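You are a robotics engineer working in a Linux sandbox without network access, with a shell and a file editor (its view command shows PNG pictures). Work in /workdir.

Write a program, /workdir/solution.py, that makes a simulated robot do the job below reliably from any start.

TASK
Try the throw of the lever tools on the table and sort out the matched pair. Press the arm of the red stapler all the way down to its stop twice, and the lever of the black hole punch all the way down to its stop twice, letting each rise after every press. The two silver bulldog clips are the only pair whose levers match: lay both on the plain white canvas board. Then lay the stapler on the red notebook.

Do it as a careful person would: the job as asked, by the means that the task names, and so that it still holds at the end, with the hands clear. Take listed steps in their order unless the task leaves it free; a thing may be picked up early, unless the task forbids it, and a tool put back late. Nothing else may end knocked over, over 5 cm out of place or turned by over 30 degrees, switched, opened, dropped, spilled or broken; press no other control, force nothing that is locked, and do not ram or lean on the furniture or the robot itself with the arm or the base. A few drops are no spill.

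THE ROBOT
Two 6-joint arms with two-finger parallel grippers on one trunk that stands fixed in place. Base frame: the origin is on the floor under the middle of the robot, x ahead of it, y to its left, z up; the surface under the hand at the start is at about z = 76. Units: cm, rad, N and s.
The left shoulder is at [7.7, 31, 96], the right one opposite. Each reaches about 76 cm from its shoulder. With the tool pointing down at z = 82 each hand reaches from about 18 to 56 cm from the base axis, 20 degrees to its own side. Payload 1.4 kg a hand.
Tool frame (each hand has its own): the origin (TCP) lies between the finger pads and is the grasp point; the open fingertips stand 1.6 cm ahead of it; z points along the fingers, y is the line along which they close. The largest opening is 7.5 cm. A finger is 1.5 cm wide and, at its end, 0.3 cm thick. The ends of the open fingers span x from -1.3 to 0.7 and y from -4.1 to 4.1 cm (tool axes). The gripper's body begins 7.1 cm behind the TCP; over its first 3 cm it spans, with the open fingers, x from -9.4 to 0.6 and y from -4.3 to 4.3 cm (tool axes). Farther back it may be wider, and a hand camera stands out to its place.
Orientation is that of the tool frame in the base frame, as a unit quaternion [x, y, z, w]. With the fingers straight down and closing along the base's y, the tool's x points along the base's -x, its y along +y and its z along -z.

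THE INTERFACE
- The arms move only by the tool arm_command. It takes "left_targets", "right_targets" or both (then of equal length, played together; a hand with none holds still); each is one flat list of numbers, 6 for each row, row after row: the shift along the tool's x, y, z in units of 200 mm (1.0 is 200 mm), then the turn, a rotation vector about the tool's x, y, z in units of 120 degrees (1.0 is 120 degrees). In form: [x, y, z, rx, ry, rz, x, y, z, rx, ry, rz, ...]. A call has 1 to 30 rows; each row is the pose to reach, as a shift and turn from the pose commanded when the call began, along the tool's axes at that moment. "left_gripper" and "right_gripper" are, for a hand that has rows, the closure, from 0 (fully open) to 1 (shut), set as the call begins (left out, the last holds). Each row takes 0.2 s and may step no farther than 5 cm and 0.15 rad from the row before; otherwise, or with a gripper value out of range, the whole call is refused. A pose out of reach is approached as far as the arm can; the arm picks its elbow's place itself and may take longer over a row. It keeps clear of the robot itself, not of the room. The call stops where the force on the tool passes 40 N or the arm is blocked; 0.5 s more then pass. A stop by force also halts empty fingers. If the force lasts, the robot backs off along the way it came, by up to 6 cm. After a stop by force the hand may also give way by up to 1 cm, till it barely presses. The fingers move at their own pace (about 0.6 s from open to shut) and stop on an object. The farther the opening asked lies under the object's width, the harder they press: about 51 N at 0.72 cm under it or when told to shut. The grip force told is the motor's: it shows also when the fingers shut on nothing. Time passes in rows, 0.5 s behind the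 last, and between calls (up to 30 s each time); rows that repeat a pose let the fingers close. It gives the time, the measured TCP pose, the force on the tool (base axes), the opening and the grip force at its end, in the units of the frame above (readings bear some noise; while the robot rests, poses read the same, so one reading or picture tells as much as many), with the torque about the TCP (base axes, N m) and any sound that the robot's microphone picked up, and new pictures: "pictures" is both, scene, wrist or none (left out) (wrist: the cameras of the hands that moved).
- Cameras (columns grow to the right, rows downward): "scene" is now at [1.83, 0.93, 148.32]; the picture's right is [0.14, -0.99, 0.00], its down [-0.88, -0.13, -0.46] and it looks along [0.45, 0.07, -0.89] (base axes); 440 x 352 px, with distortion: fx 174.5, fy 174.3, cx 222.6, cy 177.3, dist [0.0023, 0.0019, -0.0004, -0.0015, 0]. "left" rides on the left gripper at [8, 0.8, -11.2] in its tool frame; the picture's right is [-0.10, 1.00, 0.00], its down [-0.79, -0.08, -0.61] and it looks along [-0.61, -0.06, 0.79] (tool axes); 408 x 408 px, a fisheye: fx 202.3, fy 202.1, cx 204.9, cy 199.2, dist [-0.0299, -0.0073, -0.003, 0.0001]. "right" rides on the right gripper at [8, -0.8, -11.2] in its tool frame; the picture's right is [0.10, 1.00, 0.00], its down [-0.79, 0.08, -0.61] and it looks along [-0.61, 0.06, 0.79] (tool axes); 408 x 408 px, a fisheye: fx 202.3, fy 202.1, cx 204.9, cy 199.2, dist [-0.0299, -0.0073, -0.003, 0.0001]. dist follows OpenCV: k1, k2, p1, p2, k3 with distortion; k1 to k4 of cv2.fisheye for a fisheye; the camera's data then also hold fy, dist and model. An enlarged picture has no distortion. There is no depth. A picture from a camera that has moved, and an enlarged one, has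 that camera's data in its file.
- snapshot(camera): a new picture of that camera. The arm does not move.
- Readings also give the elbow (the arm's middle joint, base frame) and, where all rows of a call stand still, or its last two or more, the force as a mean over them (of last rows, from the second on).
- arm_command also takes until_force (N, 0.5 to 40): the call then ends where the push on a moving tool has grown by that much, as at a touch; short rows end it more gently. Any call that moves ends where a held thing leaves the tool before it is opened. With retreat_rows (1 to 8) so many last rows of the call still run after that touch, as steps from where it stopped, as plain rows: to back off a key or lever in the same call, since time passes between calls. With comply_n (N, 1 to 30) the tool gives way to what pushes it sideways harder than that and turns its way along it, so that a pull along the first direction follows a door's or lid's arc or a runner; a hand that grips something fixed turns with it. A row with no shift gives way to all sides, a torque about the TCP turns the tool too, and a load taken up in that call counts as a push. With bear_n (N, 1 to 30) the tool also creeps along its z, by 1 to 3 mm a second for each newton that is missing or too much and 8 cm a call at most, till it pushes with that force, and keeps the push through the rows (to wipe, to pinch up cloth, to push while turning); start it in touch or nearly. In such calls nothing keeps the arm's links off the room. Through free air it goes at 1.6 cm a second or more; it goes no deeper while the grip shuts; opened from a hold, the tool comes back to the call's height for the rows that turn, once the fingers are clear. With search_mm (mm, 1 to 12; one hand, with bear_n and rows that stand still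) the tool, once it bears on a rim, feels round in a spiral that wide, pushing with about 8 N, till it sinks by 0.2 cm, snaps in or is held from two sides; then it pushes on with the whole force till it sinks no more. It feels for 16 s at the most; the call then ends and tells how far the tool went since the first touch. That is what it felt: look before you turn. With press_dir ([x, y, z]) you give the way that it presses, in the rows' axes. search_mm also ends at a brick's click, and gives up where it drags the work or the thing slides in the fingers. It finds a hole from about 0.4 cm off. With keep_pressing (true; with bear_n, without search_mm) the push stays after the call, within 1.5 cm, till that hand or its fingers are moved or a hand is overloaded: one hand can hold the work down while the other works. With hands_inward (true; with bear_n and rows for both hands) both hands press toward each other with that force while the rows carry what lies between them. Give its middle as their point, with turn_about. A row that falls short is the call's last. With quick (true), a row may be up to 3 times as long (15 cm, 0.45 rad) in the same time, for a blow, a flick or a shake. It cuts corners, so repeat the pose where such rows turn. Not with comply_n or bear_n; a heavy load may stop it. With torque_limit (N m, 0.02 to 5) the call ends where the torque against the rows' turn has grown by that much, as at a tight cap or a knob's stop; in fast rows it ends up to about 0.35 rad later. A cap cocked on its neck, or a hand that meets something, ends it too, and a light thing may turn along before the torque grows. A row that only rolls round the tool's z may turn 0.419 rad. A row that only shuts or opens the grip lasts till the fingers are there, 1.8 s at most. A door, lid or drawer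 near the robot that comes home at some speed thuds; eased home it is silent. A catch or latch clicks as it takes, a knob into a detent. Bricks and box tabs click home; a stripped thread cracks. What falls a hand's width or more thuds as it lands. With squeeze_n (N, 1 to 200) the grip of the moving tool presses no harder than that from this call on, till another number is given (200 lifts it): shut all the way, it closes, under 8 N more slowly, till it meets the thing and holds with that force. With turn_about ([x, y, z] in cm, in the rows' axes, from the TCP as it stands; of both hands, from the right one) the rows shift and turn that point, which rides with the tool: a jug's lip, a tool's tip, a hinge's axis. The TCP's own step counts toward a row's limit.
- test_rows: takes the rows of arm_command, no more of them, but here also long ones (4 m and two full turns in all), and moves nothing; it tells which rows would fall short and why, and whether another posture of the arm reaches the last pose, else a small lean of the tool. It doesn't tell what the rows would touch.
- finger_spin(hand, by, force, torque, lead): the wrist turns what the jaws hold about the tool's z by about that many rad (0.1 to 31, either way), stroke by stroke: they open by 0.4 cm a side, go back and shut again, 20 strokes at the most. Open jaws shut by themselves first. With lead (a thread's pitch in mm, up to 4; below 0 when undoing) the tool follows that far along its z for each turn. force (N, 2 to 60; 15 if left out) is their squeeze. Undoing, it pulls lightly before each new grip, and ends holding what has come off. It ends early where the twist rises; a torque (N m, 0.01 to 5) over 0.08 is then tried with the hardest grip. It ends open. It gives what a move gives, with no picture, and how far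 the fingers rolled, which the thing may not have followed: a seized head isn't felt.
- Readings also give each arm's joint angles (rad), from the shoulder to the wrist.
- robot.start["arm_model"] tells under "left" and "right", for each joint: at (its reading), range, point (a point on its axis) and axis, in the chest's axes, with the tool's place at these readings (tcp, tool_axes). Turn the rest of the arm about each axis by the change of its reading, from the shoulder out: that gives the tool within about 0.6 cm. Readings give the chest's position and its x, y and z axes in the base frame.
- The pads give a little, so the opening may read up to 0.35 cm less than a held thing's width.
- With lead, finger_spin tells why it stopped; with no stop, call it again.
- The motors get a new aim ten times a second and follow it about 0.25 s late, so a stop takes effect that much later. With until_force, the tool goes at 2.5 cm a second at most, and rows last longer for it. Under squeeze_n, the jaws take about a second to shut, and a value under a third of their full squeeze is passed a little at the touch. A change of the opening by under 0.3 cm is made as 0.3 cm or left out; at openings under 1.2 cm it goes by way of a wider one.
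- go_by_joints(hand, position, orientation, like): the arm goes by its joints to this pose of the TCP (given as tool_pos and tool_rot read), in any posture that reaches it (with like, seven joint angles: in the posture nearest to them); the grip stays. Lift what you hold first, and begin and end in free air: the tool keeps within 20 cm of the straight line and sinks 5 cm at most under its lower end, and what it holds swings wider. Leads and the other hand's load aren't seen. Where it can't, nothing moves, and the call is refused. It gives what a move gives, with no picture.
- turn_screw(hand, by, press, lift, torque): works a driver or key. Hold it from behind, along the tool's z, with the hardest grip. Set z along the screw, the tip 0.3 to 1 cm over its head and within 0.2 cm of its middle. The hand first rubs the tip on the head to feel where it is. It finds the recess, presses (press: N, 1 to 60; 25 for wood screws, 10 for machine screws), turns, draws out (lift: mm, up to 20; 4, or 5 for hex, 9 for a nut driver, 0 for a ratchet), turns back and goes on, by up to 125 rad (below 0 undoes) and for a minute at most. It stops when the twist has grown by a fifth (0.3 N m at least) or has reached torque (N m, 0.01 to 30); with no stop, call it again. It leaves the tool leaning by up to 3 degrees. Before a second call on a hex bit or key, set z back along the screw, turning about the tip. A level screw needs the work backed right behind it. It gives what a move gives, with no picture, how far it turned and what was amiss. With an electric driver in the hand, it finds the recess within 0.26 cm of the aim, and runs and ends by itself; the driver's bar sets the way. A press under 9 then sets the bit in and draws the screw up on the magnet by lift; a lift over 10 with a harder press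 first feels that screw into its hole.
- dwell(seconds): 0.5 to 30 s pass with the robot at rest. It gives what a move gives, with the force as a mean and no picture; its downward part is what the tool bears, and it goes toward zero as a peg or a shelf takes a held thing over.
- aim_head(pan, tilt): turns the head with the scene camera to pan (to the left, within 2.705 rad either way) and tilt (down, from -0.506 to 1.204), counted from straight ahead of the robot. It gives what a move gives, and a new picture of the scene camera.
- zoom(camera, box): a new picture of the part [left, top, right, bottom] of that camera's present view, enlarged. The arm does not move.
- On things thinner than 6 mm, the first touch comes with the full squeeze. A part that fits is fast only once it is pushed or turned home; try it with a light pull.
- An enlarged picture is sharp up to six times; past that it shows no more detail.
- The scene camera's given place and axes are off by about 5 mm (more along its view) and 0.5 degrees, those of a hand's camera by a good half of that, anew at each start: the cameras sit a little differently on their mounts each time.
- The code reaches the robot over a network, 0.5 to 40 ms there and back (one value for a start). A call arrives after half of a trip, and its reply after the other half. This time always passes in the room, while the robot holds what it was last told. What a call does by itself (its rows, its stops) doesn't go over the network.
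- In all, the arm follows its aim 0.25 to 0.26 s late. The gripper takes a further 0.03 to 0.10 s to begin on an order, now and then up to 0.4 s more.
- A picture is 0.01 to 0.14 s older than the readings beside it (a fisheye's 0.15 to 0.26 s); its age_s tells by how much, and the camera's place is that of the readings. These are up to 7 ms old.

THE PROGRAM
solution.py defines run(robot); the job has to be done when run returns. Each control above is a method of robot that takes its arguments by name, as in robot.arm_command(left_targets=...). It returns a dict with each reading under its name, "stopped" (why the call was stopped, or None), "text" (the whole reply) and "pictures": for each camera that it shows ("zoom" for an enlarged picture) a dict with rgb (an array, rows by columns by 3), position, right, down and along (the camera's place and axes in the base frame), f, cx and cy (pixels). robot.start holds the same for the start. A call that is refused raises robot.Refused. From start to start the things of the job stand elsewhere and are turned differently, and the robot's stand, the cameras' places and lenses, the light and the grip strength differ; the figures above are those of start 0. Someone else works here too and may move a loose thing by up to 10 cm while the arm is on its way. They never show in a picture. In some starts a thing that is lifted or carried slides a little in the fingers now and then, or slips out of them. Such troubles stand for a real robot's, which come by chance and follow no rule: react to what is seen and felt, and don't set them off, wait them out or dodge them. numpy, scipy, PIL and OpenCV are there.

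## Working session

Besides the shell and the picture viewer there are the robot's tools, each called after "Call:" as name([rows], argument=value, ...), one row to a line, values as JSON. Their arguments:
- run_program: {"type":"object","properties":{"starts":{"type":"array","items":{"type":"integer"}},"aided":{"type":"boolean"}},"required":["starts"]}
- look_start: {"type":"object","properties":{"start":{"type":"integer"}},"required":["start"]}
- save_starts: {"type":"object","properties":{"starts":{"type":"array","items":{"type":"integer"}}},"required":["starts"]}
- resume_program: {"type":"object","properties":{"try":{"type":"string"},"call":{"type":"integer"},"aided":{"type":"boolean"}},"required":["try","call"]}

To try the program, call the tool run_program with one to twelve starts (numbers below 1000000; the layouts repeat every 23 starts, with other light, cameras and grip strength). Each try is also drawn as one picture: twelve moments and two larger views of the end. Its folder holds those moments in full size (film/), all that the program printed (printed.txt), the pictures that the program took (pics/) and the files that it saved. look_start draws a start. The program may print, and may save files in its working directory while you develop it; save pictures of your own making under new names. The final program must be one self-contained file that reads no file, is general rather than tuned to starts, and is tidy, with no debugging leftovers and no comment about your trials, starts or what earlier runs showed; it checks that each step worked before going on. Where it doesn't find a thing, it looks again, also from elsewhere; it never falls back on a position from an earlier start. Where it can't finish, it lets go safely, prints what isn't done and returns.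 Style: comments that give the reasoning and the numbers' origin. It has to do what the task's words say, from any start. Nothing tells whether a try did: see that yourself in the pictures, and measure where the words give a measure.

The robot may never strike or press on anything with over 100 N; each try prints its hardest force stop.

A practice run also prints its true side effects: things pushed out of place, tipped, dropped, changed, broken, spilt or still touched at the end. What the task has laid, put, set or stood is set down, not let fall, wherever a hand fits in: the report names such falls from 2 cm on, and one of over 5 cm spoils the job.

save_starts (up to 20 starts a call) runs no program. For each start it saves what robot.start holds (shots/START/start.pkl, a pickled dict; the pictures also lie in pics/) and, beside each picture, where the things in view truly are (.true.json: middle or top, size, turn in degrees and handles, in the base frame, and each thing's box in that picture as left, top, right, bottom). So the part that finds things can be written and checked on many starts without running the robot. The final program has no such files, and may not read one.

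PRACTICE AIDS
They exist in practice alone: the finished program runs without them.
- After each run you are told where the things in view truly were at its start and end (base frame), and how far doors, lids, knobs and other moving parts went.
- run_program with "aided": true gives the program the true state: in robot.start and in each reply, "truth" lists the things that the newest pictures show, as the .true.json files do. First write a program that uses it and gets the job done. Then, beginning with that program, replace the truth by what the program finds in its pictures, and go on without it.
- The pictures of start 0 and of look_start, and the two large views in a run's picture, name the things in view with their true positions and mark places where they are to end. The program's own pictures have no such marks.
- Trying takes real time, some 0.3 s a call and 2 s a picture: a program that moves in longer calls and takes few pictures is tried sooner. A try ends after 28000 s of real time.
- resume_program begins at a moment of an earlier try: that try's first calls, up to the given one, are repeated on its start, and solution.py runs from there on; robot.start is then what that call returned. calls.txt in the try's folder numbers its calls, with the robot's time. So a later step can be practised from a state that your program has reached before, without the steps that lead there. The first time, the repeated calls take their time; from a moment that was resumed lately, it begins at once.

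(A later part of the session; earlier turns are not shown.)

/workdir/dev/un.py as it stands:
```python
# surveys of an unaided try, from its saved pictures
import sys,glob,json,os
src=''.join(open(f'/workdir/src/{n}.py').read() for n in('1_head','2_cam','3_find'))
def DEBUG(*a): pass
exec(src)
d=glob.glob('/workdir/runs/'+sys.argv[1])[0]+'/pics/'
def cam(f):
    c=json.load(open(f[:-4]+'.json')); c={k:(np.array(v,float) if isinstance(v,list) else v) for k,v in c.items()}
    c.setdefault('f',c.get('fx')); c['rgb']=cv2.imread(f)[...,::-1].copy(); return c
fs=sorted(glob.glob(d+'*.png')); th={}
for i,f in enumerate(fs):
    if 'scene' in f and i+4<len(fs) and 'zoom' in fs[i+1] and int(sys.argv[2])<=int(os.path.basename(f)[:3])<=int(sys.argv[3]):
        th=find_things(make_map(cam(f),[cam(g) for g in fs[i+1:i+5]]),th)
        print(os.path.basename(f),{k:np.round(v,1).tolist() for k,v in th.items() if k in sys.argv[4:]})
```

View /workdir/runs/037_start348/film.png

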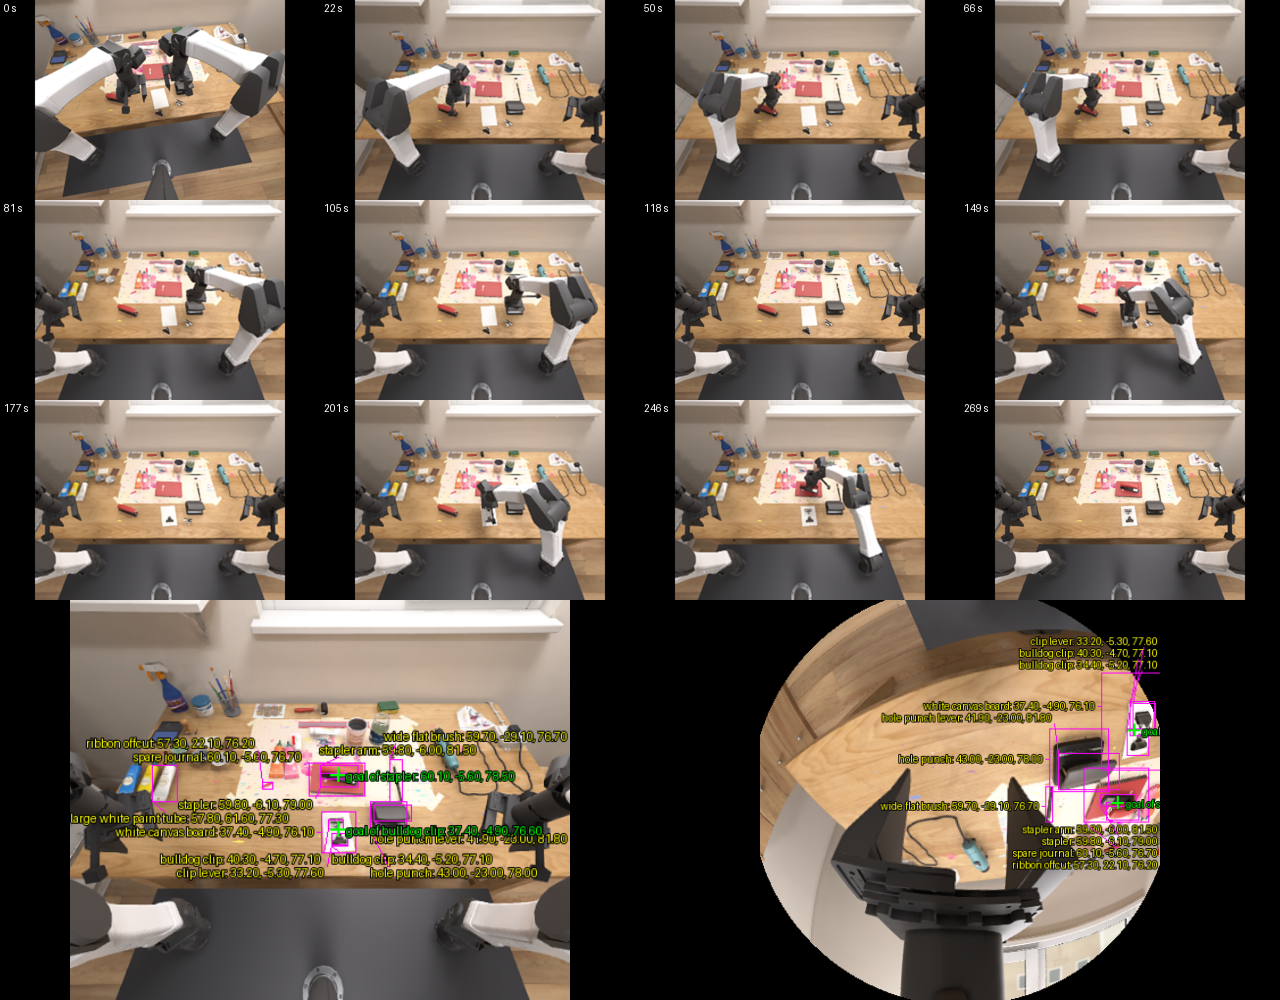

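```bash
cd /workdir && export OMP_NUM_THREADS=1; (python dev/un.py 036_start331 60 80 clip | sed 's/^/331 /' & python dev/un.py 036_start333 70 90 clip | sed 's/^/333 /' & python dev/un.py 036_start337 85 100 clip | sed 's/^/337 /' & python dev/un.py 037_start342 85 100 clip | sed 's/^/342 /' & python dev/un.py 037_start343 55 72 clip | sed 's/^/343 /' & python dev/un.py 037_start347 0 20 stapler | sed 's/^/347 /' & python dev/un.py 037_start351 0 20 stapler | sed 's/^/351 /' & python dev/un.py 036_start334 85 110 clip | sed 's/^/334 /' & python dev/un.py 037_start348 85 110 clip | sed 's/^/348 /' & wait) | sort; grep -c -i debug solution.py; grep -n -E "open\(|pickle|truth" solution.py; sed -n '/^def run/,$p' solution.py
```

```text
333 075_scene.png {'clip': [[21.5, 10.5, 1.6], [24.2, -16.0, -0.0]]}
347 004_scene.png {'stapler': [[45.9, 19.3, 4.7]]}
351 004_scene.png {'stapler': [[33.9, 26.3, 3.5]]}
0
def run(robot):
    job = Job(robot)
    # The job takes five steps and a last look, or a few more where a thing is taken anew.
    # The rest is for steps that have to be repeated.
    for _ in range(18):
        try:
            if not job.next_step():
                print("Done: both levers pressed twice, both clips on the board, the stapler on the notebook.")
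                return
        # ValueError and cv2.error come from a picture that can't be made sense of.
        except (Setback, robot.Refused, ValueError, cv2.error) as trouble:
            print("Setback:", trouble)
    for hand in job.hands:
        job.withdraw(hand)
    print("Not done:", "; ".join(job.undone()))
```

```bash
cd /workdir && export OMP_NUM_THREADS=1; (for s in 036_start331 036_start333 036_start337 037_start342 037_start343 036_start334 037_start348; do python dev/un.py $s 0 999 clip | sed "s/^/${s#*start} /" | cut -c1-90 & done; for s in 037_start347 037_start351; do python dev/un.py $s 0 45 stapler | sed "s/^/${s#*start} /" & done; wait) | sort | sed -e "s/_scene.png//" -e "s/{'clip': //"
```

```text
331 004 [[37.7, 14.0, 2.2], [36.8, -7.7, 6.1]]}
331 042 [[37.7, 14.0, 2.2], [36.8, -7.8, 6.1]]}
331 082 [[37.7, 14.0, 2.2], [36.8, -7.8, 6.1]]}
331 094 [[45.3, 15.3, 2.3], [36.8, -7.8, 6.1]]}
331 128 [[45.3, 15.3, 2.3], [33.8, 1.8, 1.1]]}
331 160 [[36.0, 7.0, 4.3], [33.8, 1.8, 1.1]]}
331 187 [[36.0, 7.0, 4.3], [33.8, 1.8, 1.1]]}
333 004 [[21.5, 10.5, 1.6], [24.3, -15.9, -0.0]]}
333 040 [[21.5, 10.5, 1.6], [24.3, -16.0, -0.0]]}
333 075 [[21.5, 10.5, 1.6], [24.3, -16.0, -0.0]]}
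333 095 [[25.0, 8.4, 1.6], [24.3, -16.0, -0.0]]}
333 106 [[24.3, -16.0, -0.0], [22.3, -0.9, 1.4]]}
333 126 [[24.4, -0.3, 1.6], [24.3, -16.0, -0.0]]}
333 157 [[24.3, -16.0, -0.0], [39.8, 3.7, 1.6]]}
333 186 [[39.8, 3.7, 1.6], [40.0, -1.7, 1.6]]}
333 214 [[40.0, -1.7, 1.6], [39.8, 3.7, 1.6]]}
334 004 [[36.8, 10.8, 2.9], [35.5, -13.4, 3.2]]}
334 040 [[36.8, 10.8, 2.9], [35.5, -13.4, 3.2]]}
334 077 [[36.8, 10.8, 2.9], [35.5, -13.4, 3.2]]}
334 111 [[35.5, -13.4, 3.2], [41.1, 2.6, 3.3]]}
334 128 [[41.1, 2.6, 3.3], [34.3, -13.5, 3.1]]}
334 162 [[41.1, 2.6, 3.3], [47.8, 2.6, 3.3]]}
334 196 [[41.1, 2.6, 3.3], [47.8, 2.6, 3.3]]}
337 004 [[37.5, 16.7, 3.0], [32.4, -17.9, 5.1]]}
337 042 [[37.5, 16.7, 3.0], [32.4, -17.9, 5.1]]}
337 079 [[37.5, 16.7, 3.0], [32.4, -17.9, 5.1]]}
337 110 [[31.1, 3.9, 2.9], [32.4, -17.9, 5.1]]}
337 121 [[31.1, 3.9, 2.9], [29.8, -25.2, 5.4]]}
337 155 [[31.1, 3.9, 2.9], [37.5, 2.7, 6.0]]}
337 189 [[31.1, 3.9, 2.9], [37.5, 2.7, 6.0]]}
342 003 [[28.7, 18.4, 6.0], [25.2, -18.0, 0.5]]}
342 041 [[25.2, -18.0, 0.5], [28.8, 18.3, 6.0]]}
342 074 [[25.2, -18.0, 0.5], [28.7, 18.4, 6.0]]}
342 107 [[28.8, 18.3, 6.0], [30.8, -0.4, 5.9]]}
342 118 [[30.8, -0.4, 5.9], [32.9, 23.8, 5.9]]}
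342 149 [[30.8, -0.4, 5.9], [36.9, -3.7, 5.9]]}
342 182 [[30.8, -0.4, 5.9], [36.9, -3.7, 5.9]]}
343 004 [[42.6, 7.8, 4.6], [36.3, 20.8, 2.5]]}
343 040 [[42.6, 7.8, 4.6], [36.3, 20.8, 2.5]]}
343 076 [[42.6, 7.8, 4.6], [36.3, 20.8, 2.5]]}
343 088 [[36.3, 20.8, 2.5], [43.5, 10.8, 4.6]]}
343 118 [[36.3, 20.8, 2.5], [26.4, 6.0, 3.5]]}
343 147 [[26.4, 6.0, 3.5], [31.8, 8.0, 3.5]]}
343 177 [[31.8, 8.0, 3.5], [26.4, 6.0, 3.5]]}
347 004 {'stapler': [[45.9, 19.3, 4.7]]}
347 025 {'stapler': [[48.6, 13.8, 4.8]]}
348 004 [[26.6, -3.7, 2.7], [30.9, -17.4, 5.7]]}
348 045 [[26.6, -3.7, 2.7], [30.9, -17.4, 5.7]]}
348 080 [[26.6, -3.7, 2.7], [30.9, -17.4, 5.7]]}
348 111 [[34.1, -5.3, 3.2], [30.9, -17.4, 5.7]]}
348 128 [[34.1, -5.3, 3.2], [32.4, -17.9, 6.1]]}
348 159 [[34.1, -5.3, 3.2], [39.8, -4.7, 0.1]]}
348 193 [[34.1, -5.3, 3.2], [39.8, -4.7, 0.1]]}
351 004 {'stapler': [[33.9, 26.3, 3.5]]}
351 025 {'stapler': [[35.8, 34.7, 2.9]]}
```

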